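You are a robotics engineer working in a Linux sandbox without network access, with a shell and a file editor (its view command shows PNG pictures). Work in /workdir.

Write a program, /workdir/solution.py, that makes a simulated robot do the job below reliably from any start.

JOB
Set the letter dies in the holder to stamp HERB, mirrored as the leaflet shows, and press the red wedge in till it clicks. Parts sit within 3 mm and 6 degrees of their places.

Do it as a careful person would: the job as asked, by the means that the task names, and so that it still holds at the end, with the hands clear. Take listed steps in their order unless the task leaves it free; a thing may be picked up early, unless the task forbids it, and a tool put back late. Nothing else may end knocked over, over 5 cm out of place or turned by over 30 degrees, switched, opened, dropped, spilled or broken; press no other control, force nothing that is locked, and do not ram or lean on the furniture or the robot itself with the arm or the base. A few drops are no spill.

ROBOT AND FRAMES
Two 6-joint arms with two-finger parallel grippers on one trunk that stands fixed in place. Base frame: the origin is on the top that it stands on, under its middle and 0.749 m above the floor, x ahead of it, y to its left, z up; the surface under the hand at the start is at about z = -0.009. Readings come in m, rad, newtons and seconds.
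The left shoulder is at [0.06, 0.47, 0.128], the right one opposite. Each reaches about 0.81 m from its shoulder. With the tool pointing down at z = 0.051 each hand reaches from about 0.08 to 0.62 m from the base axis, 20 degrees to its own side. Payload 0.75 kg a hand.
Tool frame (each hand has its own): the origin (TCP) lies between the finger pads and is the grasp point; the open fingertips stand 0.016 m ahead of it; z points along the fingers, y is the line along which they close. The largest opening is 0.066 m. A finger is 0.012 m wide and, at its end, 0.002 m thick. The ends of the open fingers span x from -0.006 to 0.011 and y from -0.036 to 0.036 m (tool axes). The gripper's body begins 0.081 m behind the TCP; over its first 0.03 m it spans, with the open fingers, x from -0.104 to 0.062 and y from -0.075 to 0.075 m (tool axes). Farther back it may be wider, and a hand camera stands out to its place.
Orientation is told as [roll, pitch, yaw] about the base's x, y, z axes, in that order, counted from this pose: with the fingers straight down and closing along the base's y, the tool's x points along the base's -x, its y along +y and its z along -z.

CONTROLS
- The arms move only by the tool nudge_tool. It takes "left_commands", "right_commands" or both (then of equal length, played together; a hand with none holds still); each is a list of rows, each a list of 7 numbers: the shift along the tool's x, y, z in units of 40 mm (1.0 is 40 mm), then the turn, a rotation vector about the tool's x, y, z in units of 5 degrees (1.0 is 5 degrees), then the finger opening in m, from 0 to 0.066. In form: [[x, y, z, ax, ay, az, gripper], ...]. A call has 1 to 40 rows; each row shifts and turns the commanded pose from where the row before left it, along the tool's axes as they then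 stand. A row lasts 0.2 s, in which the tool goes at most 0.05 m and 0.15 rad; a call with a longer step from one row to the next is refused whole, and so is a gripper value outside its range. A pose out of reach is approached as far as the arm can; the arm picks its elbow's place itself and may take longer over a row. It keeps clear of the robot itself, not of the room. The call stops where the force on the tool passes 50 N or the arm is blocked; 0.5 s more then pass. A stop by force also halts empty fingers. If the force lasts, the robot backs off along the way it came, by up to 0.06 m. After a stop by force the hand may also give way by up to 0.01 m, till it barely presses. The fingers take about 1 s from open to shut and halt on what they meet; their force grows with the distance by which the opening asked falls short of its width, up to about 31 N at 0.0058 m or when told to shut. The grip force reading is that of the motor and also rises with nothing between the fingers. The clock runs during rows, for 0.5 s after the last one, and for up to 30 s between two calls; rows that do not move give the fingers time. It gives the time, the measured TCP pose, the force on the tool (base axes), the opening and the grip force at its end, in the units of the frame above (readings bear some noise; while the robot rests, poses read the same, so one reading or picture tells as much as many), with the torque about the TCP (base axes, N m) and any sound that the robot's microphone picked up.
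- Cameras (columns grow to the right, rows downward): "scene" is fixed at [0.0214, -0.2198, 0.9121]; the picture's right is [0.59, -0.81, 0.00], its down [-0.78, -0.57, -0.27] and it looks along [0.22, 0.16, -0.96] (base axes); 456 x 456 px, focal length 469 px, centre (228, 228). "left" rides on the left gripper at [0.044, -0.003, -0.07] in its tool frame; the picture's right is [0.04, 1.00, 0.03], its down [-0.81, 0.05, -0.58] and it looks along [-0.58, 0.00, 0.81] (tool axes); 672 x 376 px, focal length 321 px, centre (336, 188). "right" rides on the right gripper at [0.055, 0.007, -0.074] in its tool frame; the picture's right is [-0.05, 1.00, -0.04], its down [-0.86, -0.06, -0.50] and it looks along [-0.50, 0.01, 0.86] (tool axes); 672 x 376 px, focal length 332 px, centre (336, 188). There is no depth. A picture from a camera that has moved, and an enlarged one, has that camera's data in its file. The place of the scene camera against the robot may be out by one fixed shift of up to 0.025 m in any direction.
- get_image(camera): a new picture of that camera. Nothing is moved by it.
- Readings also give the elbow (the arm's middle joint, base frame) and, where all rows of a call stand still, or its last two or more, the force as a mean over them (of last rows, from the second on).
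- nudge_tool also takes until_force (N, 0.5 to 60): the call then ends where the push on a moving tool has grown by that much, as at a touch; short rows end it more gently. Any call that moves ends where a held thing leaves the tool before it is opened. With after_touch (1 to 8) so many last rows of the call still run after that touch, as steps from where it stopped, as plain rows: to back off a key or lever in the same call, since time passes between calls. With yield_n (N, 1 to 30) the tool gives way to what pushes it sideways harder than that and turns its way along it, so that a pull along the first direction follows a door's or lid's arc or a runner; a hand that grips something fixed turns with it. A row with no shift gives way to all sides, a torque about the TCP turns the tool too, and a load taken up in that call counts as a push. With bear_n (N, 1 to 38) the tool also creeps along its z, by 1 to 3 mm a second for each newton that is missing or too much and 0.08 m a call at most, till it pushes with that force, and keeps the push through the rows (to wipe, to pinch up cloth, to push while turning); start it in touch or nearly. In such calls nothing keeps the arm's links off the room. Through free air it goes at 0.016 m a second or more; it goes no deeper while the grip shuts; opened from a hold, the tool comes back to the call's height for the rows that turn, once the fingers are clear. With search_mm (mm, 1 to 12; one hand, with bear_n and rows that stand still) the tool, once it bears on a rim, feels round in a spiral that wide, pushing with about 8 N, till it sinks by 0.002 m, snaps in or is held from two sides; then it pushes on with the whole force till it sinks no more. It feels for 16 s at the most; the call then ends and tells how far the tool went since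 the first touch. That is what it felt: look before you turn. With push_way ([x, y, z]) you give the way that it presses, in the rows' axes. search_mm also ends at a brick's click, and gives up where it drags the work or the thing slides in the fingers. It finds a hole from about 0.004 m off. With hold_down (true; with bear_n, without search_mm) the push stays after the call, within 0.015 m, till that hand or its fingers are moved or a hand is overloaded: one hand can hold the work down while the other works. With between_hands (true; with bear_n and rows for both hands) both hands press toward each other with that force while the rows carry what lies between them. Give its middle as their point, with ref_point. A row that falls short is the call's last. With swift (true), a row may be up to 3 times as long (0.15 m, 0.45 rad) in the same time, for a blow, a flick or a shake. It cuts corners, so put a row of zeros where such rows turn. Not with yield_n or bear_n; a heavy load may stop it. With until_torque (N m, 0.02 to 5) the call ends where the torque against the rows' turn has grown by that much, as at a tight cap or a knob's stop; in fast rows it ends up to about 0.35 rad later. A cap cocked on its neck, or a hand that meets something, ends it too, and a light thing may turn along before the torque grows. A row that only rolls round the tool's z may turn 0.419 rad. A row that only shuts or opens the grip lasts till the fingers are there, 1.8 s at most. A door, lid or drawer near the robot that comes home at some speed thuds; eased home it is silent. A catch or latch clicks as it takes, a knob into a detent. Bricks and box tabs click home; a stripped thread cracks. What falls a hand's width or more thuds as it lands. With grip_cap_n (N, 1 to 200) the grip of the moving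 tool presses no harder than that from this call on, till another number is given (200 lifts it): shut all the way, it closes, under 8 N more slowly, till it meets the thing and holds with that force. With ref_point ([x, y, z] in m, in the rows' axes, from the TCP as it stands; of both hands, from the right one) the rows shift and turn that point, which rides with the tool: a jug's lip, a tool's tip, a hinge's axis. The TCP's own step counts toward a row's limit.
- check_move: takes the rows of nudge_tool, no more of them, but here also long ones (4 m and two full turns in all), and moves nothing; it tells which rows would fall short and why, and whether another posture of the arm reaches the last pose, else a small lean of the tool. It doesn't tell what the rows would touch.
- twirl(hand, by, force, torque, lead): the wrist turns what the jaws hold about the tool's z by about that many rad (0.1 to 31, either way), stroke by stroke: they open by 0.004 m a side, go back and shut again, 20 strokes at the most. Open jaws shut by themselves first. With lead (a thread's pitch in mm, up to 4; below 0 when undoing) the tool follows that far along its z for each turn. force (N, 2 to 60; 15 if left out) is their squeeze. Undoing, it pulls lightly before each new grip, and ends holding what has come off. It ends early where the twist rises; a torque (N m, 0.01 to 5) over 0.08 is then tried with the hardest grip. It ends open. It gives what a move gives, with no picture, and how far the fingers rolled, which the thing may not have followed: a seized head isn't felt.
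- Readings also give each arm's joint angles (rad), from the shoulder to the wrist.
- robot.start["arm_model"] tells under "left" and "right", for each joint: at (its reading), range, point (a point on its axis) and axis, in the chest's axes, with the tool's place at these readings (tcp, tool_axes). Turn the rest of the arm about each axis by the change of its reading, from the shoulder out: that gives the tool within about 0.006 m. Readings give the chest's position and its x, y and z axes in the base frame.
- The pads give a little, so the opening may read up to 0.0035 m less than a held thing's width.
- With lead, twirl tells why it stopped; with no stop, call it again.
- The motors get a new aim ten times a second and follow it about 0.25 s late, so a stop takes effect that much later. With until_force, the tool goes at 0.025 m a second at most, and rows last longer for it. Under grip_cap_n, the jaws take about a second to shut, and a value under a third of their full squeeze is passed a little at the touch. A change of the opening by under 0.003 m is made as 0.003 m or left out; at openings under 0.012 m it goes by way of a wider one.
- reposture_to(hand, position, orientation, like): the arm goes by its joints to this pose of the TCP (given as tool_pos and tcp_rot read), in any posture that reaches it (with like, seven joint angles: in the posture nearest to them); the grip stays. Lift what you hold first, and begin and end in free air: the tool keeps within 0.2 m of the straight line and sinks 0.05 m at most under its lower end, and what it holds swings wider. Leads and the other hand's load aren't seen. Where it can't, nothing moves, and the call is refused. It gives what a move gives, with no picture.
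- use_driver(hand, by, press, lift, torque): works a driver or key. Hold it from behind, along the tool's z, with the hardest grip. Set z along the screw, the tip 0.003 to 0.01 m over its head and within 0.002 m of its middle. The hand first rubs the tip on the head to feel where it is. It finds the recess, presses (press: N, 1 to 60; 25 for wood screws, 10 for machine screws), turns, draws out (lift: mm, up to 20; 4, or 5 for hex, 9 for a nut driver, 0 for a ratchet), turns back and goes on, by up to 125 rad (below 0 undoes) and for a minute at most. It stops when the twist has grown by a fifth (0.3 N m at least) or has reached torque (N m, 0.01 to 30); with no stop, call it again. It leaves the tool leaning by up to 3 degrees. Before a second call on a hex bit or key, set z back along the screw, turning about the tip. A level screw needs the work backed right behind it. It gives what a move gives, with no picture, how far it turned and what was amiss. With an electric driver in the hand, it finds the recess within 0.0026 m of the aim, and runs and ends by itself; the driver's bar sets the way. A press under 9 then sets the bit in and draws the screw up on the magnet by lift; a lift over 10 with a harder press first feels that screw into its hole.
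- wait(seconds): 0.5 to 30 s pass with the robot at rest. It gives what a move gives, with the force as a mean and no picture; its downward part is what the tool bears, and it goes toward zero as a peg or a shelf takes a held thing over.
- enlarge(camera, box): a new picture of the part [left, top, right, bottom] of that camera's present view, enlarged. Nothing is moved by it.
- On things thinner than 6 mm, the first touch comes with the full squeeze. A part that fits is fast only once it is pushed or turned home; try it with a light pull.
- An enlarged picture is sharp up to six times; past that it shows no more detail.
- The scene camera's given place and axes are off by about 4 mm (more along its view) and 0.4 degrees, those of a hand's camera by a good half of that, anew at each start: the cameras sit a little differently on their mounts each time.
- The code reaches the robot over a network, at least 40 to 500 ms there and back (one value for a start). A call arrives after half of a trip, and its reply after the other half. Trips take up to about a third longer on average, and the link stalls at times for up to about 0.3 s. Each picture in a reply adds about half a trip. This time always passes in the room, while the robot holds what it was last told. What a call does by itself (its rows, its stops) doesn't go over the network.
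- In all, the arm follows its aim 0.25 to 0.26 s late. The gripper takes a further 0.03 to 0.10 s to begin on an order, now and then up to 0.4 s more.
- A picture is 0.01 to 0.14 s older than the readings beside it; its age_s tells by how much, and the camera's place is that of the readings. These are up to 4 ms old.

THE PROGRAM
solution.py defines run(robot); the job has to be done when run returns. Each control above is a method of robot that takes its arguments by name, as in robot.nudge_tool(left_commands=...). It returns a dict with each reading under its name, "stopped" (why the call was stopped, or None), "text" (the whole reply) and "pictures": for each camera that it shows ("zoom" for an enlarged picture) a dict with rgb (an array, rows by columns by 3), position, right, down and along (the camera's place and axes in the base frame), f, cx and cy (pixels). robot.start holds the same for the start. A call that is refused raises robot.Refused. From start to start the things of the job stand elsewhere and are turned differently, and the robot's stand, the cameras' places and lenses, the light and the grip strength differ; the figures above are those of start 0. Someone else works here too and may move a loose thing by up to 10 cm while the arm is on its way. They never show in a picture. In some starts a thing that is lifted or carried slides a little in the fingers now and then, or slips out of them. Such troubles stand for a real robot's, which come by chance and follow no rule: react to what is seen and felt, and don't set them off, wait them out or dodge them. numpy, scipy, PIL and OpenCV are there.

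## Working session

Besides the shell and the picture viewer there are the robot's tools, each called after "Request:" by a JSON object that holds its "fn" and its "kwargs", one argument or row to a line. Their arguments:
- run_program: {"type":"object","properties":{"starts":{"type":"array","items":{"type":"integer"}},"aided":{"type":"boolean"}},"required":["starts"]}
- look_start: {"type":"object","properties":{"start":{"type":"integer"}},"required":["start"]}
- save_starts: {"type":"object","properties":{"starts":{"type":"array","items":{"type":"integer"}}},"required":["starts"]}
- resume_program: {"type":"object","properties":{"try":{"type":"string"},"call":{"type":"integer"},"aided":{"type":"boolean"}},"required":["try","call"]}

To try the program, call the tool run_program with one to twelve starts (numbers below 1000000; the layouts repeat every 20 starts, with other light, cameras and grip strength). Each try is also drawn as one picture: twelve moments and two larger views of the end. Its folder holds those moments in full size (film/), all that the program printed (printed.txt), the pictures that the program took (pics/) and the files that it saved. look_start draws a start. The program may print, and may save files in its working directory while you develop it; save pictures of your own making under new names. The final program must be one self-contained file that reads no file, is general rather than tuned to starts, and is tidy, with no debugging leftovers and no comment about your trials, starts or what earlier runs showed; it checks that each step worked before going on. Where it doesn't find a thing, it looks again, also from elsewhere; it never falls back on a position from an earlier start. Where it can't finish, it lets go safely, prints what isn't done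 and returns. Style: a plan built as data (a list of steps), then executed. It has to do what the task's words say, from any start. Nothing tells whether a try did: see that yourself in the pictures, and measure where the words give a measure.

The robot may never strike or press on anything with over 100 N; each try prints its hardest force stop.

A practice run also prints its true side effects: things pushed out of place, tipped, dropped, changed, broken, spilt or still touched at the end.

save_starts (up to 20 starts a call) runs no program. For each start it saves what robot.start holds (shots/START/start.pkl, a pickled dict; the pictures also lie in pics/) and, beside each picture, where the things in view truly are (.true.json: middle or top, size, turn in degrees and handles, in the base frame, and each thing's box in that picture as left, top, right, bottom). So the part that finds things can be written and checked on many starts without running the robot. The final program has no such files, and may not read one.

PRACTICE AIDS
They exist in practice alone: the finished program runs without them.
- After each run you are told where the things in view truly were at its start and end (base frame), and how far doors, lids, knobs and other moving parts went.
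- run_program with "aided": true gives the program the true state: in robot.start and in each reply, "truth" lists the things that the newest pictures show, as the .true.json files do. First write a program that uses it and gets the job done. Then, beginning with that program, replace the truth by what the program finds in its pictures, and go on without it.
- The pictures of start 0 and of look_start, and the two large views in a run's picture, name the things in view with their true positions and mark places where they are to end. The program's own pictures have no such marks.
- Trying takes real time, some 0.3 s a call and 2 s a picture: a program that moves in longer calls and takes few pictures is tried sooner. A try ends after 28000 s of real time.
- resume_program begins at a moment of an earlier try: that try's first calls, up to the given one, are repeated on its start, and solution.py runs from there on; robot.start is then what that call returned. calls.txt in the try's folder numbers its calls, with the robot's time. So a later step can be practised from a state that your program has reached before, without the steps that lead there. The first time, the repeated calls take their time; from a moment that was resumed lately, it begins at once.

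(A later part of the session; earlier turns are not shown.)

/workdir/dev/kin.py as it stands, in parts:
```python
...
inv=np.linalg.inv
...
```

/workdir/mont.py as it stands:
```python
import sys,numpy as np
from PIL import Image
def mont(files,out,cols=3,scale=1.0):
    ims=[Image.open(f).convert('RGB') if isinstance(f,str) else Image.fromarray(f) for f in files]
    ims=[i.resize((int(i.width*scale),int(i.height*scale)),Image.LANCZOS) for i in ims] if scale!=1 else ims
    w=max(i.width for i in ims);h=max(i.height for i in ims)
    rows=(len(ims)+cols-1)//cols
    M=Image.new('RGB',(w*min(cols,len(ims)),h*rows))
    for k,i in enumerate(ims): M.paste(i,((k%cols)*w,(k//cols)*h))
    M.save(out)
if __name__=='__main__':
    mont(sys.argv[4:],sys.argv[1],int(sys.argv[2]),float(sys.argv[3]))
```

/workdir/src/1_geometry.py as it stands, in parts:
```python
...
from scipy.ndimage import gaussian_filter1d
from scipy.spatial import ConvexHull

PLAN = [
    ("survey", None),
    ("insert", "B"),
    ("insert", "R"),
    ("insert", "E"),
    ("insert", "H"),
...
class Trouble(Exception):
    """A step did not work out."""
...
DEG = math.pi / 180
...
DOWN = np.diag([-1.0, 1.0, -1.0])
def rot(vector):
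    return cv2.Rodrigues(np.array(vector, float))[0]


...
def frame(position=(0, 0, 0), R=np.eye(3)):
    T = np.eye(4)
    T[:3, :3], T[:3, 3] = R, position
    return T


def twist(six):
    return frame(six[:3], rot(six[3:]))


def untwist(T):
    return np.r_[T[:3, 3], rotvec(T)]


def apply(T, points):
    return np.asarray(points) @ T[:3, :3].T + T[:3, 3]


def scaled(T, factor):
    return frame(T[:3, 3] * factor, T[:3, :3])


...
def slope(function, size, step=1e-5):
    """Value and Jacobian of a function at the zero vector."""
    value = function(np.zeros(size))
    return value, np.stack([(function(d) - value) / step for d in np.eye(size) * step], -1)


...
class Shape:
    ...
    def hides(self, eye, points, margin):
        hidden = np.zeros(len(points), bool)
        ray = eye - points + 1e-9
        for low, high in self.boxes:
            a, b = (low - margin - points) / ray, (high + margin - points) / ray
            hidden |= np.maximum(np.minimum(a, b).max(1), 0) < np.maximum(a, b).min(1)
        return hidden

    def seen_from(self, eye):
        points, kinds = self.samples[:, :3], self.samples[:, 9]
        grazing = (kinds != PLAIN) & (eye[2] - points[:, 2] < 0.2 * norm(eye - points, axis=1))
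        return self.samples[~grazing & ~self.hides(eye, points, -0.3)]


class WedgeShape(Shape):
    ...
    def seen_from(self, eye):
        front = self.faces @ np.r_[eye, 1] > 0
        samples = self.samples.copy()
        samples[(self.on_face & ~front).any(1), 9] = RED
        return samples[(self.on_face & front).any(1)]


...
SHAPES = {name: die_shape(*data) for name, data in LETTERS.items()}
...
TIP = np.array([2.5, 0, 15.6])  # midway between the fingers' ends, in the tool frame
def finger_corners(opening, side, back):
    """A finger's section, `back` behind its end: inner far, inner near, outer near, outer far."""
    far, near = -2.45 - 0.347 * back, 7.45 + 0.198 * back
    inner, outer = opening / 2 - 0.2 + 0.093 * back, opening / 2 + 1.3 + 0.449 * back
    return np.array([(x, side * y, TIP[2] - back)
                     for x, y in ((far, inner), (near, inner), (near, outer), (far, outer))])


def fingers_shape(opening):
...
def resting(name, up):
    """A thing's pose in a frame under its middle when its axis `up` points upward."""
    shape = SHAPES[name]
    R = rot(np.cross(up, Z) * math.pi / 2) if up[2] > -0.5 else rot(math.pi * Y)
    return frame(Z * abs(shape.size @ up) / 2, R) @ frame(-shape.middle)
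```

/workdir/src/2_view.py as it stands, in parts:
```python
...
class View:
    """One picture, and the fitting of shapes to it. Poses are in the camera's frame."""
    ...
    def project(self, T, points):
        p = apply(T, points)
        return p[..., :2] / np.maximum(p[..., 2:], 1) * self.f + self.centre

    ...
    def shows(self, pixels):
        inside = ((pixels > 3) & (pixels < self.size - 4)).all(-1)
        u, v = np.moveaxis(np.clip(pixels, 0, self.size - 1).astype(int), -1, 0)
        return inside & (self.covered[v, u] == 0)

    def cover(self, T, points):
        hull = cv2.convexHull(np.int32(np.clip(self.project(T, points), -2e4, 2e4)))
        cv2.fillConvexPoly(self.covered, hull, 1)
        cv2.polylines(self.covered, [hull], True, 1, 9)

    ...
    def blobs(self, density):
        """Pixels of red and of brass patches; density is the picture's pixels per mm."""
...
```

View /workdir/pics/a.png

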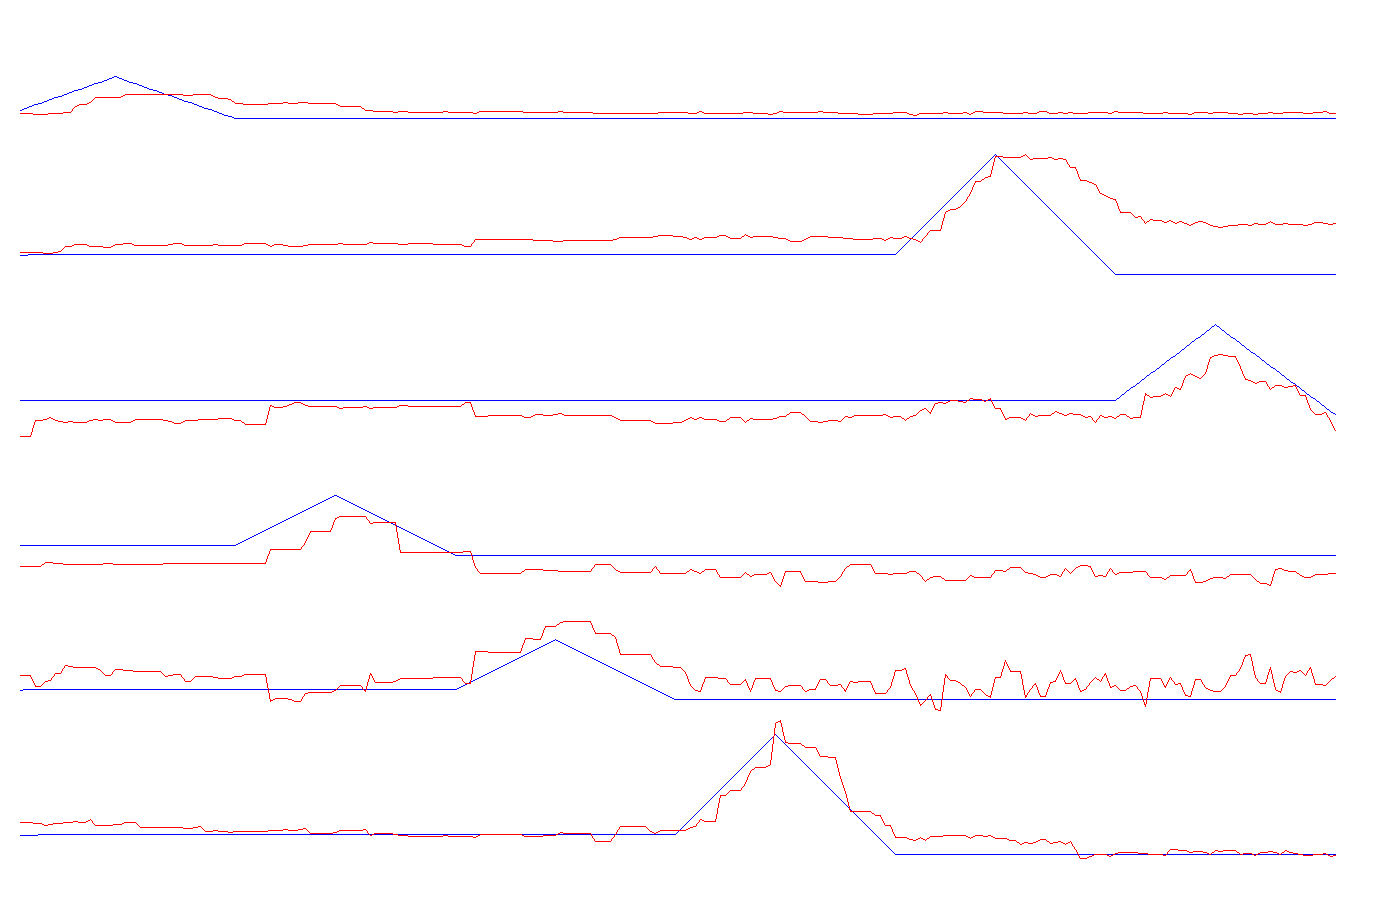

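```bash
cd /workdir && cat > src/3_arm.py <<'E'
# ---------------------------------------------------------------- arms

class Arm:
    """Kinematics and motion of one arm, in terms of its own readings."""

    UPPER, FORE, HAND = math.hypot(300, 59.55), 300.0, 199.7
    BEND = math.atan2(59.55, 300)
    LOWEST = np.array([-0.6, -1.2, 0.45, -2.8, 0.2, -2.98])
    HIGHEST = np.array([2.2, 1.19, 2.7, 2.8, 2.15, 2.98])
    SLACK = np.array([4, 10, 6, 2.5, 2, 4]) / 1000  # how far each joint trails its command

    def __init__(self, robot, side):
        self.robot, self.side = robot, side
        self.sign = 1 if side == "right" else -1
        self.shoulder = np.array([60, -470 * self.sign, 128])
        self.take(robot.start)
        self.command, self.opening = self.fk(self.joints), 66.0

    def fk(self, q):
        waist = rot(self.sign * q[0] * Z)
        upper, fore = waist @ rot((q[1] + self.BEND) * Y), waist @ rot((q[1] + q[2]) * Y)
        R = fore @ rot(self.sign * q[3] * Z) @ rot(q[4] * Y) @ rot(self.sign * q[5] * Z)
        return frame(self.shoulder + (self.UPPER * upper + self.FORE * fore + self.HAND * R) @ Z, R)

    def ik(self, T):
        """Joint angles for a pose or a stack of poses; the arm is straight if out of reach."""
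        x, y, z = (T[..., :3, 3] - self.HAND * T[..., :3, 2] - self.shoulder).T
        heading, pitch = np.arctan2(y, x), np.arctan2(np.hypot(x, y), z)
        span = np.clip(np.sqrt(x * x + y * y + z * z), 50, self.UPPER + self.FORE - 0.01)
        share = (span ** 2 + self.UPPER ** 2 - self.FORE ** 2) / (2 * span)
        upper = pitch - np.arccos(share / self.UPPER)
        fore = pitch + np.arccos((span - share) / self.FORE)
        undo = Rotation.from_euler("zy", np.stack([-heading, -fore], -1)).as_matrix()
        M = np.moveaxis(undo @ T[..., :3, :3], (-2, -1), (0, 1))
        return np.stack([self.sign * heading, upper - self.BEND, fore - upper + self.BEND,
                         self.sign * np.arctan2(M[1, 2], M[0, 2]), np.arccos(M[2, 2].clip(-1, 1)),
                         self.sign * np.arctan2(M[2, 1], -M[2, 0])], -1)

    def room(self, joints):
        return np.minimum(joints - self.LOWEST, self.HIGHEST - joints).min(-1)

    def take(self, reply):
        R = Rotation.from_euler("xyz", reply[f"{self.side}_tcp_rot"]).as_matrix() @ DOWN
        self.joints = self.ik(frame(np.array(reply[f"{self.side}_tool_pos"]) * 1000, R))
        self.width = reply[f"{self.side}_grip_width"] * 1000
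        self.reply = reply

    def send(self, poses, **options):
        for first in range(0, len(poses), 40):
            rows = []
            for T in poses[first:first + 40]:
                step = untwist(inv(self.command) @ T) / np.repeat([40, 5 * DEG], 3)
                rows.append([*step.tolist(), float(self.opening) / 1000])
                self.command = T
            self.take(self.robot.nudge_tool(**{f"{self.side}_commands": rows}, **options))
            if self.reply["stopped"]:
                self.command = self.fk(self.joints)
                raise Trouble(f"the {self.side} arm stopped: {self.reply['stopped']}")

    def follow(self, path, pace=1.0):
        """Command the joints through the given angles, in rows as short as the pace asks."""
        poses, last = [], self.ik(self.command)
        for joints in path:
            step = untwist(inv(self.fk(last)) @ self.fk(joints))
            count = int(max(norm(step[:3]) / 30, norm(step[3:]) / 0.12) / pace) + 1
            poses += [self.fk(q) for q in np.linspace(last, joints, count + 1)[1:]]
            last = joints
        self.send(poses + poses[-1:])

    def lead(self, joints, way):
        """What to add to the command so that joints moving that way come to rest on it."""
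        sag = 0.021 * math.sin(joints[1] + self.BEND) * np.array([0, -0.75, 0.25, 0, 0, 0])
        return sag + self.SLACK * np.clip(way / 0.002, -1, 1)

    def glide(self, path, pace=1.0, start=None):
        ways = np.diff([self.joints if start is None else start, *path], axis=0)
        self.follow([q + self.lead(q, way) for q, way in zip(path, ways)], pace)

    def settle(self, goal, tolerance):
        """Creep to the goal until the fingertips are within the tolerance (twice it in height)."""
        for _ in range(12):
            miss = apply(self.fk(goal), TIP) - apply(self.fk(self.joints), TIP)
            error = goal - self.joints
            if norm(miss * (1, 1, 0.5)) < tolerance and abs(error).max() < 0.02:
                return
            command = self.ik(self.command)
            idle = self.lead(goal, np.sign(error)) - (command - self.joints)
            idle = np.where(idle * error > 0, idle, 0) * np.clip(abs(error) / 0.002, 0, 0.7)
            self.follow([command + 0.8 * error + idle], 0.3)

    def grip(self, opening, **options):
        self.opening = opening
        self.send([self.command] * 4, **options)


E
cat > src/4_world.py <<'E'
# ---------------------------------------------------------------- what is known

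Thing = namedtuple("Thing", "name parent base rest")
PARTS = [name for step, name in PLAN if step == "insert"]


def spread(xy, z, tilt, yaw):
    return np.array([xy, xy, z, tilt * DEG, tilt * DEG, yaw * DEG])


class World:
    """A Kalman filter over the table's height, the things and the robot's own errors."""

    PLAY = np.array([0.08, 0.08, 0.08, 0.3, 0.25, 0.3]) * DEG

    def __init__(self, arms):
        self.arms, self.things, self.index = arms, {}, {}
        self.x, self.P = np.zeros(0), np.zeros((0, 0))
        self.postures = {side: arm.joints for side, arm in arms.items()}
        self.reset("table", [8])
        self.reset("scale", [0.045])
        self.reset("scene", spread(12, 14, 0.5, 0.5))
        for side in arms:
            self.reset((side, "joints"), np.array([1.2, 0.5, 0.5, 3, 3, 3.5]) * DEG)
            self.reset((side, "play"), self.PLAY)
            self.reset((side, "mount"), spread(1.8, 3.3, 0.28, 0.28))

    def reset(self, key, sigmas):
        if key not in self.index:
            self.index[key] = len(self.x) + np.arange(len(sigmas))
            self.x, self.P = (np.pad(a, (0, len(sigmas))) for a in (self.x, self.P))
        self.fade(key, 0, sigmas)

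    def fade(self, key, kept, sigmas):
        """Keep a share of what is known about a key, and add fresh uncertainty."""
        i = self.index[key]
        self.x[i] *= kept
        self.P[i] *= kept
        self.P[:, i] *= kept
        self.P[i, i] += np.square(sigmas)

    def __getitem__(self, key):
        return self.x[self.index[key]]

    def table(self):
        return self["table"][0] - 6

    def scale(self, key=None):
        return 1 + self["scale"][0] + (self[key][6] if key else 0)

    def offsets(self, side):
        return self[side, "joints"] + self[side, "play"]

    def joints_for(self, arm, T):
        return arm.ik(T) - self.offsets(arm.side)

    def pose(self, key):
        """The true pose of the table, a hand or a thing."""
        if key == "table":
            return frame(self.table() * Z)
        if key in self.arms:
            return self.arms[key].fk(self.arms[key].joints + self.offsets(key))
        _, parent, base, rest = self.things[key]
        return self.pose(parent) @ base @ twist(self[key][:6]) @ scaled(rest, self.scale(key))

    def middle(self, key):
        return apply(self.pose(key), SHAPES[self.things[key].name].middle * self.scale(key))

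    def camera(self, view):
        if view.camera == "scene":
            return view.read @ twist(self["scene"])
        arm = self.arms[view.camera]
        mount = inv(arm.fk(arm.joints)) @ view.read @ twist(self[arm.side, "mount"])
        return self.pose(arm.side) @ mount

    def put(self, key, thing, sigmas):
        self.things[key] = thing
        self.reset(key, [*sigmas, 0.002 if thing.name in PARTS + ["holder"] else 0.05])

    def attach(self, name, parent, sigmas, pose=None):
        """From now on the thing, at this pose or where it is, moves with the parent."""
        pose = self.pose(name) if pose is None else pose
        middle = SHAPES[name].middle
        base = inv(self.pose(parent)) @ pose @ frame(middle * self.scale())
        self.put(name, Thing(name, parent, base, frame(-middle)), sigmas)

    def children(self, parent):
        return [key for key, thing in self.things.items() if thing.parent == parent]

    def view(self, camera, picture):
        """A view of the present moment, with the fingers blanked out."""
        view = View(camera, picture)
        if camera in self.arms:
            arm = self.arms[camera]
            kept = math.exp(-norm(arm.joints - self.postures[camera]) / 1.5 - 0.01)
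            self.fade((camera, "play"), kept, self.PLAY * math.sqrt(1 - kept ** 2))
            self.postures[camera] = arm.joints
            for side in (1, -1):
                corners = [finger_corners(arm.width, side, back) for back in (0, 60)]
                view.cover(inv(self.camera(view)) @ self.pose(camera), np.vstack(corners))
        return view

    def predict(self, function):
        """A pose that depends on the state, its Jacobian and its covariance."""
        state, T = self.x, function()

        def change(step):
            self.x = state + step
            return untwist(inv(T) @ function())

        H = slope(change, len(state))[1]
        self.x = state
        S = H @ self.P @ H.T
        return T, H, S + np.diag(0.003 * np.diag(S) + spread(0.1, 0.2, 0.15, 0.1) ** 2)

    def correct(self, H, prior, fit):
        gain, information = self.P @ H.T, 0.1 * fit.information
        self.x = self.x + gain @ np.linalg.solve(prior, fit.change)
        P = self.P - gain @ np.linalg.solve(np.eye(6) + information @ prior, information) @ gain.T
        self.P = (P + P.T) / 2

    def calibrate_mount(self, side, picture):
        """Find a hand camera's place from the outlines of its open fingers."""
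        view, samples = View(side, picture), fingers_shape(self.arms[side].width).samples
        T, H, prior = self.predict(lambda: inv(self.camera(view)) @ self.pose(side))
        fit = view.fit(T, lambda T: samples[view.shows(view.project(T, samples[:, :3]))], prior)
        if fit.quality > 0.4:
            self.correct(H, prior, fit)

    def in_camera(self, view, key):
        return scaled(inv(self.camera(view)) @ self.pose(key), 1 / self.scale(key))

    def visible(self, view, key, T):
        """The thing's samples that the picture shows if it is at T."""
        eye, pose = inv(T)[:3, 3], self.pose(key)
        samples = SHAPES[self.things[key].name].seen_from(eye)
        samples = samples[view.shows(view.project(T, samples[:, :3]))]
        for other, thing in self.things.items():
            if other != key and len(samples):
                M = scaled(inv(self.pose(other)) @ pose, 1 / self.scale())
                margin = 1.5 if thing.parent in self.arms else -0.4
                hidden = SHAPES[thing.name].hides(apply(M, eye), apply(M, samples[:, :3]), margin)
                samples = samples[~hidden]
        return samples

    def observe(self, view, key, least=GOOD):
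        """Fit a thing to a view, and take the result in if it is good enough."""
        if len(self.visible(view, key, self.in_camera(view, key))) < 20:
            return NO_FIT
        T, H, prior = self.predict(lambda: self.in_camera(view, key))
        fit = view.fit(T, lambda T: self.visible(view, key, T), prior)
        if fit.quality > least:
            self.correct(H, prior, fit)
        return fit

    def probe(self, view, thing, sigmas):
        """How well a supposed thing fits a view."""
        known = self.things
        self.things = {key: other for key, other in known.items() if key != thing.name}
        self.put("probe", thing, sigmas)
        fit = self.observe(view, "probe", math.inf)
        self.things = known
        return fit

    def ground(self, view, pixel, height):
        """Where a pixel's ray comes down to a height above the table."""
        camera = self.camera(view)
        ray = camera[:3, :3] @ view.ray(pixel)
        return camera[:3, 3] + ray * (self.table() + height - camera[2, 3]) / min(ray[2], -0.01)

    def identify(self, view, spot, options):
        """The likeliest of the options (name, axis that is up) for a patch, with their fits."""
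        eye, scale = inv(self.camera(view)), self.scale()
        density = view.f / apply(eye, spot)[2]
        guesses = []
        for name, up in options:
            rest = frame(-41 * X) if name == "holder" else resting(name, up)
            found = []
            for yaw in np.arange(0, 360, 3 if name == "holder" else 10) * DEG:
                base = frame(spot * (1, 1, 0), rot(yaw * Z))
                T = scaled(eye @ self.pose("table") @ base, 1 / scale) @ rest
                samples = SHAPES[name].seen_from(inv(T)[:3, 3])
                score, shift = view.score(T, samples[::len(samples) // 120 + 1], 12 * density,
                                          max(1, round(density)))
                place = self.ground(view, view.project(eye, spot) + shift, spot[2] - self.table())
                base[:2, 3] = place[:2]
                found.append((score, Thing(name, "table", base, rest)))
            guesses += [b for a, b, c in zip(found[-1:] + found, found, found[1:] + found)
                        if b[0] >= max(a[0], c[0])]
        guesses.sort(key=lambda guess: -guess[0])
        return [(self.probe(view, thing, LYING), thing) for _, thing in guesses[:5]]


E
python - <<'E'
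s=open('/workdir/src/1_geometry.py').read()
s=s.replace("from scipy.spatial import ConvexHull\n","from scipy.spatial import ConvexHull\nfrom scipy.spatial.transform import Rotation\n")
open('/workdir/src/1_geometry.py','w').write(s)
s=open('/workdir/src/4_world.py').read()
s=s.replace("class World:","GOOD = 0.45  # the least quality of a fit that is believed\nLYING = spread(20, 0.1, 0.2, 5)\n\n\nclass World:")
open('/workdir/src/4_world.py','w').write(s)
E
cat > dev/lib.py <<'E'
import sys,json,pickle,glob,time;sys.path.insert(0,'/workdir')
exec(''.join(open(f).read() for f in sorted(glob.glob('/workdir/src/[1-8]*.py'))))
from mont import mont
np.set_printoptions(precision=2,suppress=True,linewidth=200)
class Fake:
    def __init__(s,i): s.start=pickle.load(open(f'/workdir/shots/{i}/start.pkl','rb'))
def world(i=0):
    r=Fake(i);return World({h:Arm(r,h) for h in('left','right')}),r
TN={n:f'letter {n.lower()} die' for n in 'BREHASL'};TN.update(wedge='locking wedge',holder='die holder')
def draw(view,T,samples,k=2,im=None):
    im=cv2.resize(np.uint8(view.rgb),None,fx=k,fy=k,interpolation=cv2.INTER_CUBIC) if im is None else im
    for p,kind in zip(view.project(T,samples[:,:3]),samples[:,9]):
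        cv2.circle(im,tuple(np.int32(np.rint((p+.5)*k-.5))),1,[(0,255,255),(255,0,255),(255,255,255)][int(kind)],-1)
    return im
E
cat > dev/t_mount.py <<'E'
exec(open('dev/lib.py').read())
M=[]
for i in range(20):
    w,r=world(i)
    oc=w.correct
    def c(H,p,f): print(i,round(f.quality,2),end=' ');oc(H,p,f)
    w.correct=c
    for h in w.arms:
        t=time.time();w.calibrate_mount(h,r.start['pictures'][h]);print(w[h,'mount']*[1,1,1,57,57,57],np.sqrt(np.diag(w.P))[w.index[h,'mount']][:3],round(time.time()-t,2));M.append(w[h,'mount'])
print(np.mean(M,0),np.std(M,0))
E
python dev/t_mount.py
```

```text
0 0.93 [-0.77  1.64 -1.44 -0.01  0.07  0.12] [0.48 0.47 0.46] 0.06
0 0.95 [-0.38  1.58  3.79 -0.08 -0.09 -0.17] [0.51 0.47 0.48] 0.04
1 0.98 [ 0.86 -2.75  1.37  0.07  0.09 -0.21] [0.5  0.48 0.46] 0.05
1 0.98 [-0.12 -0.23 -1.62  0.09 -0.16  0.24] [0.5  0.48 0.5 ] 0.05
2 0.99 [-1.27 -3.7   5.34  0.06  0.2  -0.12] [0.49 0.46 0.41] 0.05
2 0.97 [ 1.59 -1.58  9.68  0.14 -0.05  0.  ] [0.5  0.46 0.42] 0.05
3 0.93 [-1.39 -1.31  3.4   0.12  0.05 -0.01] [0.51 0.48 0.48] 0.05
3 0.98 [-1.17  1.23  1.61 -0.   -0.   -0.13] [0.49 0.48 0.43] 0.05
4 0.97 [-0.67  2.42  2.79 -0.05  0.04 -0.08] [0.48 0.46 0.41] 0.05
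4 0.99 [-0.4   0.73 -0.89 -0.06 -0.08 -0.06] [0.51 0.49 0.5 ] 0.05
5 0.97 [-2.19 -0.42 -1.01  0.02  0.03  0.12] [0.5  0.48 0.49] 0.05
5 0.98 [ 1.08  0.27  3.9  -0.04 -0.06  0.23] [0.52 0.49 0.51] 0.05
6 0.86 [-0.4   0.12 -4.74 -0.09 -0.12  0.11] [0.5  0.51 0.66] 0.05
6 0.98 [-2.63  1.65 -1.12 -0.1  -0.18  0.15] [0.49 0.47 0.49] 0.05
7 0.91 [ 1.18 -2.23 -1.7   0.16 -0.03 -0.09] [0.51 0.48 0.55] 0.05
7 0.93 [-1.2   2.45 -1.64 -0.04 -0.1  -0.14] [0.47 0.46 0.4 ] 0.05
8 0.97 [-0.53 -1.14 -1.3   0.07  0.19 -0.09] [0.5  0.48 0.45] 0.05
8 0.88 [-0.38  0.5  -2.36 -0.04 -0.08 -0.05] [0.51 0.49 0.47] 0.05
9 0.97 [ 0.45 -1.71 -1.35  0.17  0.16 -0.01] [0.51 0.47 0.48] 0.05
9 0.98 [ 2.25  0.38  0.37 -0.06 -0.13  0.02] [0.51 0.49 0.48] 0.05
10 0.93 [ 1.66  1.9  -4.06 -0.07  0.23 -0.02] [0.48 0.46 0.45] 0.05
10 0.99 [ 0.9   0.54 -3.11 -0.03 -0.06  0.16] [0.52 0.5  0.49] 0.05
11 0.9 [-0.5  -1.28  1.27  0.03  0.05 -0.17] [0.5  0.48 0.44] 0.05
11 0.97 [1.6  0.69 1.53 0.12 0.02 0.01] [0.51 0.5  0.52] 0.05
12 0.94 [-0.18 -0.74  0.52  0.04  0.01  0.03] [0.49 0.47 0.45] 0.05
12 0.98 [ 0.72  0.26 -0.05 -0.01  0.12  0.31] [0.48 0.47 0.47] 0.05
13 0.94 [-0.39  1.03  0.98 -0.04  0.01  0.11] [0.46 0.44 0.39] 0.05
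13 0.96 [-1.23  0.89  3.54 -0.05 -0.08  0.08] [0.49 0.46 0.42] 0.05
14 0.96 [-2.91 -1.46  3.51  0.14 -0.01 -0.08] [0.51 0.48 0.43] 0.05
14 0.97 [ 2.57 -0.12  3.67  0.   -0.04  0.22] [0.51 0.49 0.46] 0.05
15 0.92 [-2.27 -0.77  1.9   0.04 -0.12  0.03] [0.5  0.47 0.43] 0.05
15 0.99 [ 0.31  2.07  5.18  0.01 -0.2   0.48] [0.48 0.45 0.42] 0.05
16 0.96 [-1.26  0.24  2.61  0.05  0.12 -0.06] [0.47 0.44 0.44] 0.05
16 0.98 [-0.42  1.57 -6.81  0.14 -0.06 -0.02] [0.49 0.47 0.45] 0.05
17 0.93 [ 1.12 -0.99 -0.43 -0.01  0.1   0.25] [0.49 0.46 0.52] 0.05
17 0.98 [ 0.66 -1.13 -0.82  0.02  0.   -0.24] [0.48 0.45 0.44] 0.05
18 0.95 [-0.08 -0.35  4.36 -0.03 -0.04  0.01] [0.51 0.49 0.44] 0.05
18 0.98 [ 1.86 -0.43 -1.17  0.05 -0.    0.14] [0.49 0.46 0.5 ] 0.05
19 0.97 [-1.32  2.43 -1.99 -0.14  0.07  0.08] [0.5  0.47 0.5 ] 0.06
19 0.98 [ 0.45 -1.1   4.65 -0.13 -0.1   0.2 ] [0.47 0.46 0.39] 0.06
[-0.12  0.03  0.71  0.   -0.    0.  ] [1.31 1.46 3.16 0.   0.   0.  ]
```

```bash
cd /workdir && cat > dev/x_collect.py <<'E'
import pickle
def run(robot):
    arms={h:Arm(robot,h) for h in('left','right')};w=World(arms)
    for a in arms.values(): a.glide([a.ik(frame([280,-470*a.sign,220],DOWN))])
    r=robot.get_image(camera='scene');p=r['pictures']['scene'];v=w.view('scene',p);out=dict(scene=p,truth=r['truth'],zooms=[])
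    d=v.f/norm(v.read[:3,3]-[280,-50,0])
    for k,px in v.blobs(d):
        P=w.ground(v,px,15)
        if 40<P[0]<500 and abs(P[1])<400:
            c=np.clip(px,45,v.size-45)
            out['zooms'].append((k,px,robot.enlarge(camera='scene',box=[*map(float,c-45),*map(float,c+45)])['pictures']['zoom']))
    print(len(out['zooms']))
    pickle.dump(out,open('data.pkl','wb'))
E
cat src/[1-4]*.py dev/x_collect.py > solution.py; rm dev/die_views.pkl dev/holder_views.pkl; df -h . | tail -1
```

```text
/dev/vda        252G  1.9G   80G   3% /
```

Request:
{"fn": "run_program", "kwargs": {
  "starts": [20,21,22,23,24,25,26,27,28,29],
  "aided": true
}}

```text
start 20: the program ran to its end; ended at 16 s after 29 calls; force stops 0; side effects: none; picture: runs/008_start20/film.png
truly, at the start (base frame, m): letter b die middle [0.391, -0.002, 0.004], turned 110.0 degrees; letter r die middle [0.343, -0.083, 0.004], turned -47.0 degrees; letter e die middle [0.17, -0.24, 0.004], turned 66.0 degrees; letter h die middle [0.282, 0.045, 0.004], turned 161.0 degrees; locking wedge middle [0.365, -0.189, -0.002], turned -29.0 degrees; letter s die middle [0.374, 0.114, 0.006], turned 35.0 degrees; letter a die middle [0.24, 0.08, 0.005], turned -71.0 degrees; die holder middle [0.272, -0.072, 0.004], turned -89.0 degrees; letter l die middle [0.278, -0.303, 0.005], turned -108.0 degrees; leaflet middle [0.583, -0.142, 0.13], turned -97.0 degrees; herb soap bar middle [0.468, 0.234, 0.008], turned -91.0 degrees
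truly, at the end (base frame, m): letter b die middle [0.391, -0.002, 0.004], turned 110.0 degrees; letter r die middle [0.343, -0.083, 0.004], turned -47.0 degrees; letter e die middle [0.17, -0.24, 0.004], turned 66.0 degrees; letter h die middle [0.282, 0.045, 0.004], turned 161.0 degrees; locking wedge middle [0.365, -0.189, -0.002], turned -29.0 degrees; letter l die middle [0.278, -0.303, 0.005], turned -108.0 degrees; herb soap bar middle [0.468, 0.234, 0.008], turned -91.0 degrees; letter s die middle [0.374, 0.114, 0.006], turned 35.0 degrees; letter a die middle [0.24, 0.08, 0.005], turned -71.0 degrees
26

start 21: the program ran to its end; ended at 8 s after 13 calls; force stops 0; side effects: none; picture: runs/008_start21/film.png
truly, at the start (base frame, m): letter b die middle [0.282, 0.154, 0.006], turned -93.0 degrees; letter r die middle [0.459, -0.047, 0.006], turned 162.0 degrees; letter e die middle [0.379, -0.171, 0.006], turned -81.0 degrees; letter h die middle [0.168, 0.001, 0.006], turned -169.0 degrees; locking wedge middle [0.414, 0.085, -0.001], turned -132.0 degrees; letter a die middle [0.339, 0.191, 0.007], turned -56.0 degrees; die holder middle [0.332, -0.02, 0.005], turned -105.0 degrees; letter l die middle [0.311, -0.249, 0.006], turned -108.0 degrees; letter s die middle [0.373, 0.256, 0.006], turned 117.0 degrees; herb soap bar middle [0.454, 0.298, 0.01], turned -106.0 degrees; leaflet middle [0.639, -0.077, 0.128], turned -90.0 degrees
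truly, at the end (base frame, m): letter b die middle [0.282, 0.154, 0.006], turned -93.0 degrees; letter r die middle [0.459, -0.047, 0.006], turned 162.0 degrees; letter e die middle [0.379, -0.171, 0.006], turned -81.0 degrees; letter h die middle [0.168, 0.001, 0.006], turned -169.0 degrees; locking wedge middle [0.414, 0.085, -0.001], turned -132.0 degrees; letter l die middle [0.311, -0.249, 0.006], turned -108.0 degrees; letter s die middle [0.373, 0.256, 0.006], turned 117.0 degrees; herb soap bar middle [0.454, 0.298, 0.01], turned -106.0 degrees; letter a die middle [0.339, 0.191, 0.007], turned -56.0 degrees
10

start 22: the program ran to its end; ended at 7 s after 17 calls; force stops 0; side effects: none; picture: runs/008_start22/film.png
truly, at the start (base frame, m): letter b die middle [0.279, 0.038, 0.004], turned 26.0 degrees; letter r die middle [0.274, -0.253, 0.004], turned 34.0 degrees; letter e die middle [0.108, -0.107, 0.004], turned 38.0 degrees; letter h die middle [0.177, -0.261, 0.004], turned 17.0 degrees; locking wedge middle [0.204, -0.363, -0.003], turned -9.0 degrees; leaflet middle [0.541, -0.213, 0.123], turned -87.0 degrees; letter l die middle [0.173, -0.317, 0.004], turned -88.0 degrees; herb soap bar middle [0.477, 0.186, 0.008], turned -49.0 degrees; die holder middle [0.316, -0.116, 0.003], turned -120.0 degrees
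truly, at the end (base frame, m): letter b die middle [0.279, 0.038, 0.004], turned 26.0 degrees; letter r die middle [0.274, -0.253, 0.004], turned 34.0 degrees; letter e die middle [0.108, -0.107, 0.004], turned 38.0 degrees; letter h die middle [0.177, -0.261, 0.004], turned 17.0 degrees; locking wedge middle [0.204, -0.363, -0.003], turned -9.0 degrees; letter l die middle [0.173, -0.317, 0.004], turned -88.0 degrees; leaflet middle [0.541, -0.213, 0.123], turned -87.0 degrees; herb soap bar middle [0.477, 0.186, 0.008], turned -49.0 degrees; die holder middle [0.316, -0.116, 0.003], turned -120.0 degrees; letter a die middle [0.266, 0.099, 0.004], turned -93.0 degrees
14

start 23: the program ran to its end; ended at 15 s after 23 calls; force stops 0; side effects: none; picture: runs/008_start23/film.png
truly, at the start (base frame, m): letter b die middle [0.23, -0.141, 0.007], turned -151.0 degrees; letter r die middle [0.166, 0.123, 0.007], turned 57.0 degrees; letter e die middle [0.283, -0.133, 0.007], turned 101.0 degrees; letter h die middle [0.136, -0.047, 0.007], turned 32.0 degrees; locking wedge middle [0.2, 0.023, 0.0], turned 13.0 degrees; die holder middle [0.31, 0.001, 0.007], turned -82.0 degrees; leaflet middle [0.487, -0.057, 0.128], turned -85.0 degrees; letter a die middle [0.228, 0.216, 0.008], turned -93.0 degrees; letter s die middle [0.278, 0.257, 0.007], turned 102.0 degrees; letter l die middle [0.238, -0.292, 0.006], turned -131.0 degrees; herb soap bar middle [0.411, 0.385, 0.012], turned -15.0 degrees
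truly, at the end (base frame, m): letter b die middle [0.23, -0.141, 0.007], turned -151.0 degrees; letter r die middle [0.166, 0.123, 0.007], turned 57.0 degrees; letter e die middle [0.283, -0.133, 0.007], turned 101.0 degrees; letter h die middle [0.136, -0.047, 0.007], turned 32.0 degrees; locking wedge middle [0.2, 0.023, 0.0], turned 13.0 degrees; herb soap bar middle [0.411, 0.385, 0.012], turned -15.0 degrees; letter l die middle [0.238, -0.292, 0.006], turned -131.0 degrees; letter s die middle [0.278, 0.257, 0.007], turned 102.0 degrees; letter a die middle [0.228, 0.216, 0.008], turned -93.0 degrees
20

start 24: the program ran to its end; ended at 10 s after 21 calls; force stops 0; side effects: none; picture: runs/008_start24/film.png
truly, at the start (base frame, m): letter b die middle [0.375, -0.024, 0.004], turned 1.0 degrees; letter r die middle [0.269, -0.216, 0.004], turned -92.0 degrees; letter e die middle [0.365, 0.086, 0.004], turned -9.0 degrees; letter h die middle [0.287, 0.133, 0.004], turned 82.0 degrees; locking wedge middle [0.138, -0.091, -0.003], turned -53.0 degrees; letter s die middle [0.379, 0.156, 0.006], turned 49.0 degrees; leaflet middle [0.537, -0.04, 0.128], turned -98.0 degrees; letter a die middle [0.299, 0.216, 0.004], turned -71.0 degrees; die holder middle [0.268, -0.103, 0.004], turned -51.0 degrees; letter l die middle [0.208, -0.311, 0.003], turned -140.0 degrees; herb soap bar middle [0.482, 0.312, 0.008], turned -82.0 degrees
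truly, at the end (base frame, m): letter b die middle [0.375, -0.024, 0.004], turned 1.0 degrees; letter r die middle [0.269, -0.216, 0.004], turned -92.0 degrees; letter e die middle [0.365, 0.086, 0.004], turned -9.0 degrees; letter h die middle [0.287, 0.133, 0.004], turned 82.0 degrees; locking wedge middle [0.138, -0.091, -0.003], turned -53.0 degrees; letter l die middle [0.208, -0.311, 0.003], turned -140.0 degrees; herb soap bar middle [0.482, 0.312, 0.008], turned -82.0 degrees; letter a die middle [0.299, 0.216, 0.004], turned -71.0 degrees; letter s die middle [0.379, 0.156, 0.006], turned 49.0 degrees; die holder middle [0.268, -0.103, 0.004], turned -51.0 degrees
18

start 25: the program ran to its end; ended at 16 s after 14 calls; force stops 0; side effects: none; picture: runs/008_start25/film.png
truly, at the start (base frame, m): letter b die middle [0.323, 0.08, 0.011], turned 152.0 degrees; letter r die middle [0.303, -0.16, 0.011], turned -59.0 degrees; letter e die middle [0.246, -0.115, 0.011], turned 54.0 degrees; letter h die middle [0.115, -0.116, 0.011], turned -79.0 degrees; locking wedge middle [0.391, -0.155, 0.004], turned 115.0 degrees; die holder middle [0.24, 0.054, 0.011], turned -67.0 degrees; letter l die middle [0.32, -0.213, 0.011], turned -99.0 degrees; letter s die middle [0.276, 0.209, 0.011], turned 88.0 degrees; leaflet middle [0.569, -0.002, 0.12], turned -90.0 degrees; letter a die middle [0.204, 0.186, 0.011], turned -91.0 degrees; herb soap bar middle [0.399, 0.411, 0.015], turned -21.0 degrees
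truly, at the end (base frame, m): letter b die middle [0.323, 0.08, 0.011], turned 152.0 degrees; letter r die middle [0.303, -0.16, 0.011], turned -59.0 degrees; letter e die middle [0.246, -0.115, 0.011], turned 54.0 degrees; letter h die middle [0.115, -0.116, 0.011], turned -79.0 degrees; locking wedge middle [0.391, -0.155, 0.004], turned 115.0 degrees; herb soap bar middle [0.399, 0.411, 0.015], turned -21.0 degrees; letter l die middle [0.32, -0.213, 0.011], turned -99.0 degrees; letter s die middle [0.276, 0.209, 0.011], turned 88.0 degrees; letter a die middle [0.204, 0.186, 0.011], turned -91.0 degrees
11

start 26: the program ran to its end; ended at 16 s after 18 calls; force stops 0; side effects: none; picture: runs/008_start26/film.png
truly, at the start (base frame, m): letter b die middle [0.347, -0.069, 0.008], turned 47.0 degrees; letter r die middle [0.322, 0.015, 0.008], turned -137.0 degrees; letter e die middle [0.181, 0.118, 0.008], turned -175.0 degrees; letter h die middle [0.375, 0.067, 0.008], turned 141.0 degrees; locking wedge middle [0.306, -0.245, 0.0], turned 177.0 degrees; letter s die middle [0.318, 0.233, 0.006], turned 108.0 degrees; leaflet middle [0.533, 0.041, 0.133], turned -75.0 degrees; letter a die middle [0.19, 0.208, 0.006], turned -51.0 degrees; die holder middle [0.251, -0.013, 0.007], turned -79.0 degrees; herb soap bar middle [0.352, 0.314, 0.012], turned -40.0 degrees; letter l die middle [0.228, -0.263, 0.007], turned -69.0 degrees
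truly, at the end (base frame, m): letter b die middle [0.347, -0.069, 0.008], turned 47.0 degrees; letter r die middle [0.322, 0.015, 0.008], turned -137.0 degrees; letter e die middle [0.181, 0.118, 0.008], turned -175.0 degrees; letter h die middle [0.375, 0.067, 0.008], turned 141.0 degrees; locking wedge middle [0.306, -0.245, 0.0], turned 177.0 degrees; herb soap bar middle [0.352, 0.314, 0.012], turned -40.0 degrees; letter l die middle [0.228, -0.263, 0.007], turned -69.0 degrees; letter s die middle [0.318, 0.233, 0.006], turned 108.0 degrees; letter a die middle [0.19, 0.208, 0.006], turned -51.0 degrees
15

start 27: the program ran to its end; ended at 7 s after 16 calls; force stops 0; side effects: none; picture: runs/008_start27/film.png
truly, at the start (base frame, m): letter b die middle [0.087, -0.072, 0.011], turned -94.0 degrees; letter r die middle [0.205, -0.061, 0.011], turned 146.0 degrees; letter e die middle [0.466, 0.024, 0.011], turned -105.0 degrees; letter h die middle [0.187, 0.088, 0.011], turned 71.0 degrees; locking wedge middle [0.307, 0.037, 0.004], turned -177.0 degrees; letter a die middle [0.254, 0.163, 0.01], turned -140.0 degrees; letter s die middle [0.418, 0.193, 0.011], turned 107.0 degrees; die holder middle [0.359, -0.082, 0.011], turned -83.0 degrees; letter l die middle [0.37, -0.27, 0.011], turned -79.0 degrees; herb soap bar middle [0.471, 0.332, 0.015], turned -122.0 degrees; leaflet middle [0.623, -0.11, 0.133], turned -81.0 degrees
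truly, at the end (base frame, m): letter b die middle [0.087, -0.072, 0.011], turned -94.0 degrees; letter r die middle [0.205, -0.061, 0.011], turned 146.0 degrees; letter e die middle [0.466, 0.024, 0.011], turned -105.0 degrees; letter h die middle [0.187, 0.088, 0.011], turned 71.0 degrees; locking wedge middle [0.307, 0.037, 0.004], turned -177.0 degrees; letter l die middle [0.37, -0.27, 0.011], turned -79.0 degrees; herb soap bar middle [0.471, 0.332, 0.015], turned -122.0 degrees; letter a die middle [0.254, 0.163, 0.01], turned -140.0 degrees; letter s die middle [0.418, 0.193, 0.011], turned 107.0 degrees; die holder middle [0.359, -0.082, 0.011], turned -83.0 degrees
13

start 28: the program ran to its end; ended at 12 s after 24 calls; force stops 0; side effects: none; picture: runs/008_start28/film.png
truly, at the start (base frame, m): letter b die middle [0.186, 0.057, 0.011], turned 121.0 degrees; letter r die middle [0.082, -0.244, 0.011], turned 41.0 degrees; letter e die middle [0.339, -0.104, 0.011], turned 18.0 degrees; letter h die middle [0.157, -0.115, 0.011], turned 52.0 degrees; locking wedge middle [0.235, 0.057, 0.004], turned 75.0 degrees; leaflet middle [0.504, -0.259, 0.13], turned -103.0 degrees; letter s die middle [0.32, 0.049, 0.012], turned 70.0 degrees; die holder middle [0.254, -0.121, 0.011], turned -90.0 degrees; letter a die middle [0.251, 0.173, 0.011], turned -42.0 degrees; letter l die middle [0.223, -0.323, 0.011], turned -136.0 degrees; herb soap bar middle [0.442, 0.201, 0.015], turned -81.0 degrees
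truly, at the end (base frame, m): letter b die middle [0.186, 0.057, 0.011], turned 121.0 degrees; letter r die middle [0.082, -0.244, 0.011], turned 41.0 degrees; letter e die middle [0.339, -0.104, 0.011], turned 18.0 degrees; letter h die middle [0.157, -0.115, 0.011], turned 52.0 degrees; locking wedge middle [0.235, 0.057, 0.004], turned 75.0 degrees; letter l die middle [0.223, -0.323, 0.011], turned -136.0 degrees; leaflet middle [0.504, -0.259, 0.13], turned -103.0 degrees; letter a die middle [0.251, 0.173, 0.011], turned -42.0 degrees; herb soap bar middle [0.442, 0.201, 0.015], turned -81.0 degrees; die holder middle [0.254, -0.121, 0.011], turned -90.0 degrees
21

start 29: the program ran to its end; ended at 12 s after 15 calls; force stops 0; side effects: none; picture: runs/008_start29/film.png
truly, at the start (base frame, m): letter b die middle [0.167, -0.007, 0.01], turned -101.0 degrees; letter r die middle [0.339, 0.123, 0.01], turned -144.0 degrees; letter e die middle [0.268, 0.143, 0.01], turned -131.0 degrees; letter h die middle [0.408, -0.07, 0.01], turned -97.0 degrees; locking wedge middle [0.313, -0.112, 0.003], turned 135.0 degrees; letter s die middle [0.37, 0.183, 0.01], turned 121.0 degrees; die holder middle [0.283, -0.007, 0.009], turned -86.0 degrees; letter l die middle [0.297, -0.255, 0.01], turned -85.0 degrees; letter a die middle [0.223, 0.249, 0.008], turned -109.0 degrees; herb soap bar middle [0.469, 0.304, 0.014], turned -109.0 degrees; leaflet middle [0.621, 0.01, 0.137], turned -86.0 degrees
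truly, at the end (base frame, m): letter b die middle [0.167, -0.007, 0.01], turned -101.0 degrees; letter r die middle [0.339, 0.123, 0.01], turned -144.0 degrees; letter e die middle [0.268, 0.143, 0.01], turned -131.0 degrees; letter h die middle [0.408, -0.07, 0.01], turned -97.0 degrees; locking wedge middle [0.313, -0.112, 0.003], turned 135.0 degrees; letter l die middle [0.297, -0.255, 0.01], turned -85.0 degrees; letter a die middle [0.223, 0.249, 0.008], turned -109.0 degrees; herb soap bar middle [0.469, 0.304, 0.014], turned -109.0 degrees; letter s die middle [0.37, 0.183, 0.01], turned 121.0 degrees
12
```

```bash
cd /workdir && cat > src/5_space.py <<'E'
# ---------------------------------------------------------------- free space

def lattice(*axes):
    return np.array(list(itertools.product(*axes)), float)


def gripper_points(opening):
    return np.vstack([
        *[finger_corners(opening, side, back) for side in (1, -1) for back in (0, 9, 20, 35, 55)],
        lattice((-28, 5, 38), np.linspace(-75, 75, 7), (-80,)),
        lattice((-28, 38), (-75, 75), (-100,)),
        lattice((-105, -80, -55), (-25, 0, 25), (-95,)),
        lattice((-105,), (-25, 0, 25), (-118, -140)),
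        lattice((48, 72), (-20, 0, 20), (-73, -97)),
        lattice((-35, 35), (-35, 35), (-170, -230))])


def box_distance(points, low, high):
    beyond = np.maximum(low - points, points - high)
    return norm(np.maximum(beyond, 0), axis=-1) + np.minimum(beyond.max(-1), 0)


class Space:
    """What the hands have to stay clear of."""

    POSTS = [((0, 0), 55, 110), ((-20, 0), 45, 900), ((60, 470), 115, 20), ((60, -470), 115, 20),
             ((60, 470), 80, 200), ((60, -470), 80, 200)]  # the robot's stand: axis, radius, top

    def __init__(self, world):
        self.world = world
        self.leaflet = (X, 420.0)  # the way across its front edge, and that edge's distance
        self.clutter = np.zeros((0, 3))

    def chart(self, view):
        """Find the leaflet's front edge, and the places where the table isn't bare."""
        grid = lattice(range(0, 760, 4), range(-500, 500, 4), [self.world.table()])
        pixels = view.project(inv(self.world.camera(view)), grid).reshape(190, 250, 2)
        redness, bright, edges = (cv2.remap(a, np.float32(pixels), None, cv2.INTER_LINEAR) for a in
                                  (view.redness, view.rgb[..., 0], abs(view.maps[0][PLAIN])))
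        table = np.s_[30:90, 60:190]
        paper = (redness > np.median(redness[table]) / 2) & (redness < 0.15)
        paper &= bright > np.median(bright[table])
        paper[:80] = False
        paper = cv2.morphologyEx(np.uint8(paper), cv2.MORPH_CLOSE, np.ones((3, 3)))
        paper = cv2.morphologyEx(paper, cv2.MORPH_OPEN, np.ones((5, 5)))
        count, labels, stats, _ = cv2.connectedComponentsWithStats(paper)
        if count > 1 and stats[1:, 4].max() > 1000:
            sheet = grid[labels.ravel() == 1 + stats[1:, 4].argmax()]
            ways = np.array([rot(angle * DEG * Z) @ X for angle in range(-30, 31)])
            depths = sheet @ ways.T
            fronts = np.percentile(depths, 1, axis=0)
            best = (depths < fronts + 10).sum(0).argmax()
            self.leaflet = (ways[best], fronts[best] - 4)
        self.clutter = grid[edges.ravel() > 0.72]

    def before_leaflet(self, points):
        way, front = self.leaflet
        return front - points @ way + 0.25 * (points[..., 2] - self.world.table())

    def distance(self, points, ignore=()):
        """How far points are from the table, the leaflet, the robot's stand and the things."""
        world = self.world
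        least = np.minimum(points[..., 2] - world.table(), self.before_leaflet(points) - 6)
        for axis, radius, top in self.POSTS:
            aside = norm(points[..., :2] - axis, axis=-1) - radius
            least = np.minimum(least, np.maximum(aside, points[..., 2] - top))
        low = points[..., 2] < world.table() + 70
        for key in set(world.things) - set(ignore):
            scale = world.scale(key)
            local = apply(inv(world.pose(key)), points[low])
            gaps = [box_distance(local, *box * scale) for box in SHAPES[key].boxes]
            least[low] = np.min([least[low], *gaps], axis=0)
        return least

    def clearance(self, poses, opening, ignore=()):
        """For tool poses, the hand's least gap to anything, less a margin that grows upward."""
        local = gripper_points(opening)
        points = local @ poses[:, :3, :3].transpose(0, 2, 1) + poses[:, None, :3, 3]
        return (self.distance(points, ignore) - 0.05 * norm(local - TIP, axis=1)).min(1)


E
cat > dev/t_survey.py <<'E'
exec(open('dev/lib.py').read())
ims=[]
for s in range(20,30):
    D=pickle.load(open(f'runs/008_start{s}/data.pkl','rb'));w,r=world(s%20);sp=Space(w)
    v=w.view('scene',D['scene']);sp.chart(v);tr={t['name']:t for t in D['truth']}
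    way,front=sp.leaflet
    L=[t for t in json.load(open(glob.glob(f'shots/{s%20}/pics/*scene*.true.json')[0])) if t['name']=='leaflet'] if 'leaflet' not in tr else [tr['leaflet']]
    print(s,np.degrees(np.arctan2(way[1],way[0])),front,[(l['yaw']+90,np.array(l['centre'])@way*1000-l['size'][1]*500) for l in L])
    im=D['scene']['rgb'].copy()
    for p in v.project(inv(v.read),sp.clutter): cv2.circle(im,tuple(np.int32(p)),0,(255,0,255),-1)
    a=np.cross(Z,way);p=np.int32(v.project(inv(v.read),[way*front+a*400-6*Z,way*front-a*400-6*Z]));cv2.line(im,tuple(p[0]),tuple(p[1]),(0,0,255),1)
    for k,px,z in D['zooms']: cv2.circle(im,tuple(np.int32(px)),9,(255,255,0) if k==LETTER else (255,0,0),1)
    ims.append(im)
mont(ims[:9],'pics/a.png',3)
E
python dev/t_survey.py
```

```text
Traceback (most recent call last):
  File "/workdir/dev/t_survey.py", line 7, in <module>
    L=[t for t in json.load(open(glob.glob(f'shots/{s%20}/pics/*scene*.true.json')[0])) if t['name']=='leaflet'] if 'leaflet' not in tr else [tr['leaflet']]
                                                                                           ~^^^^^^^^
TypeError: string indices must be integers, not 'str'
```

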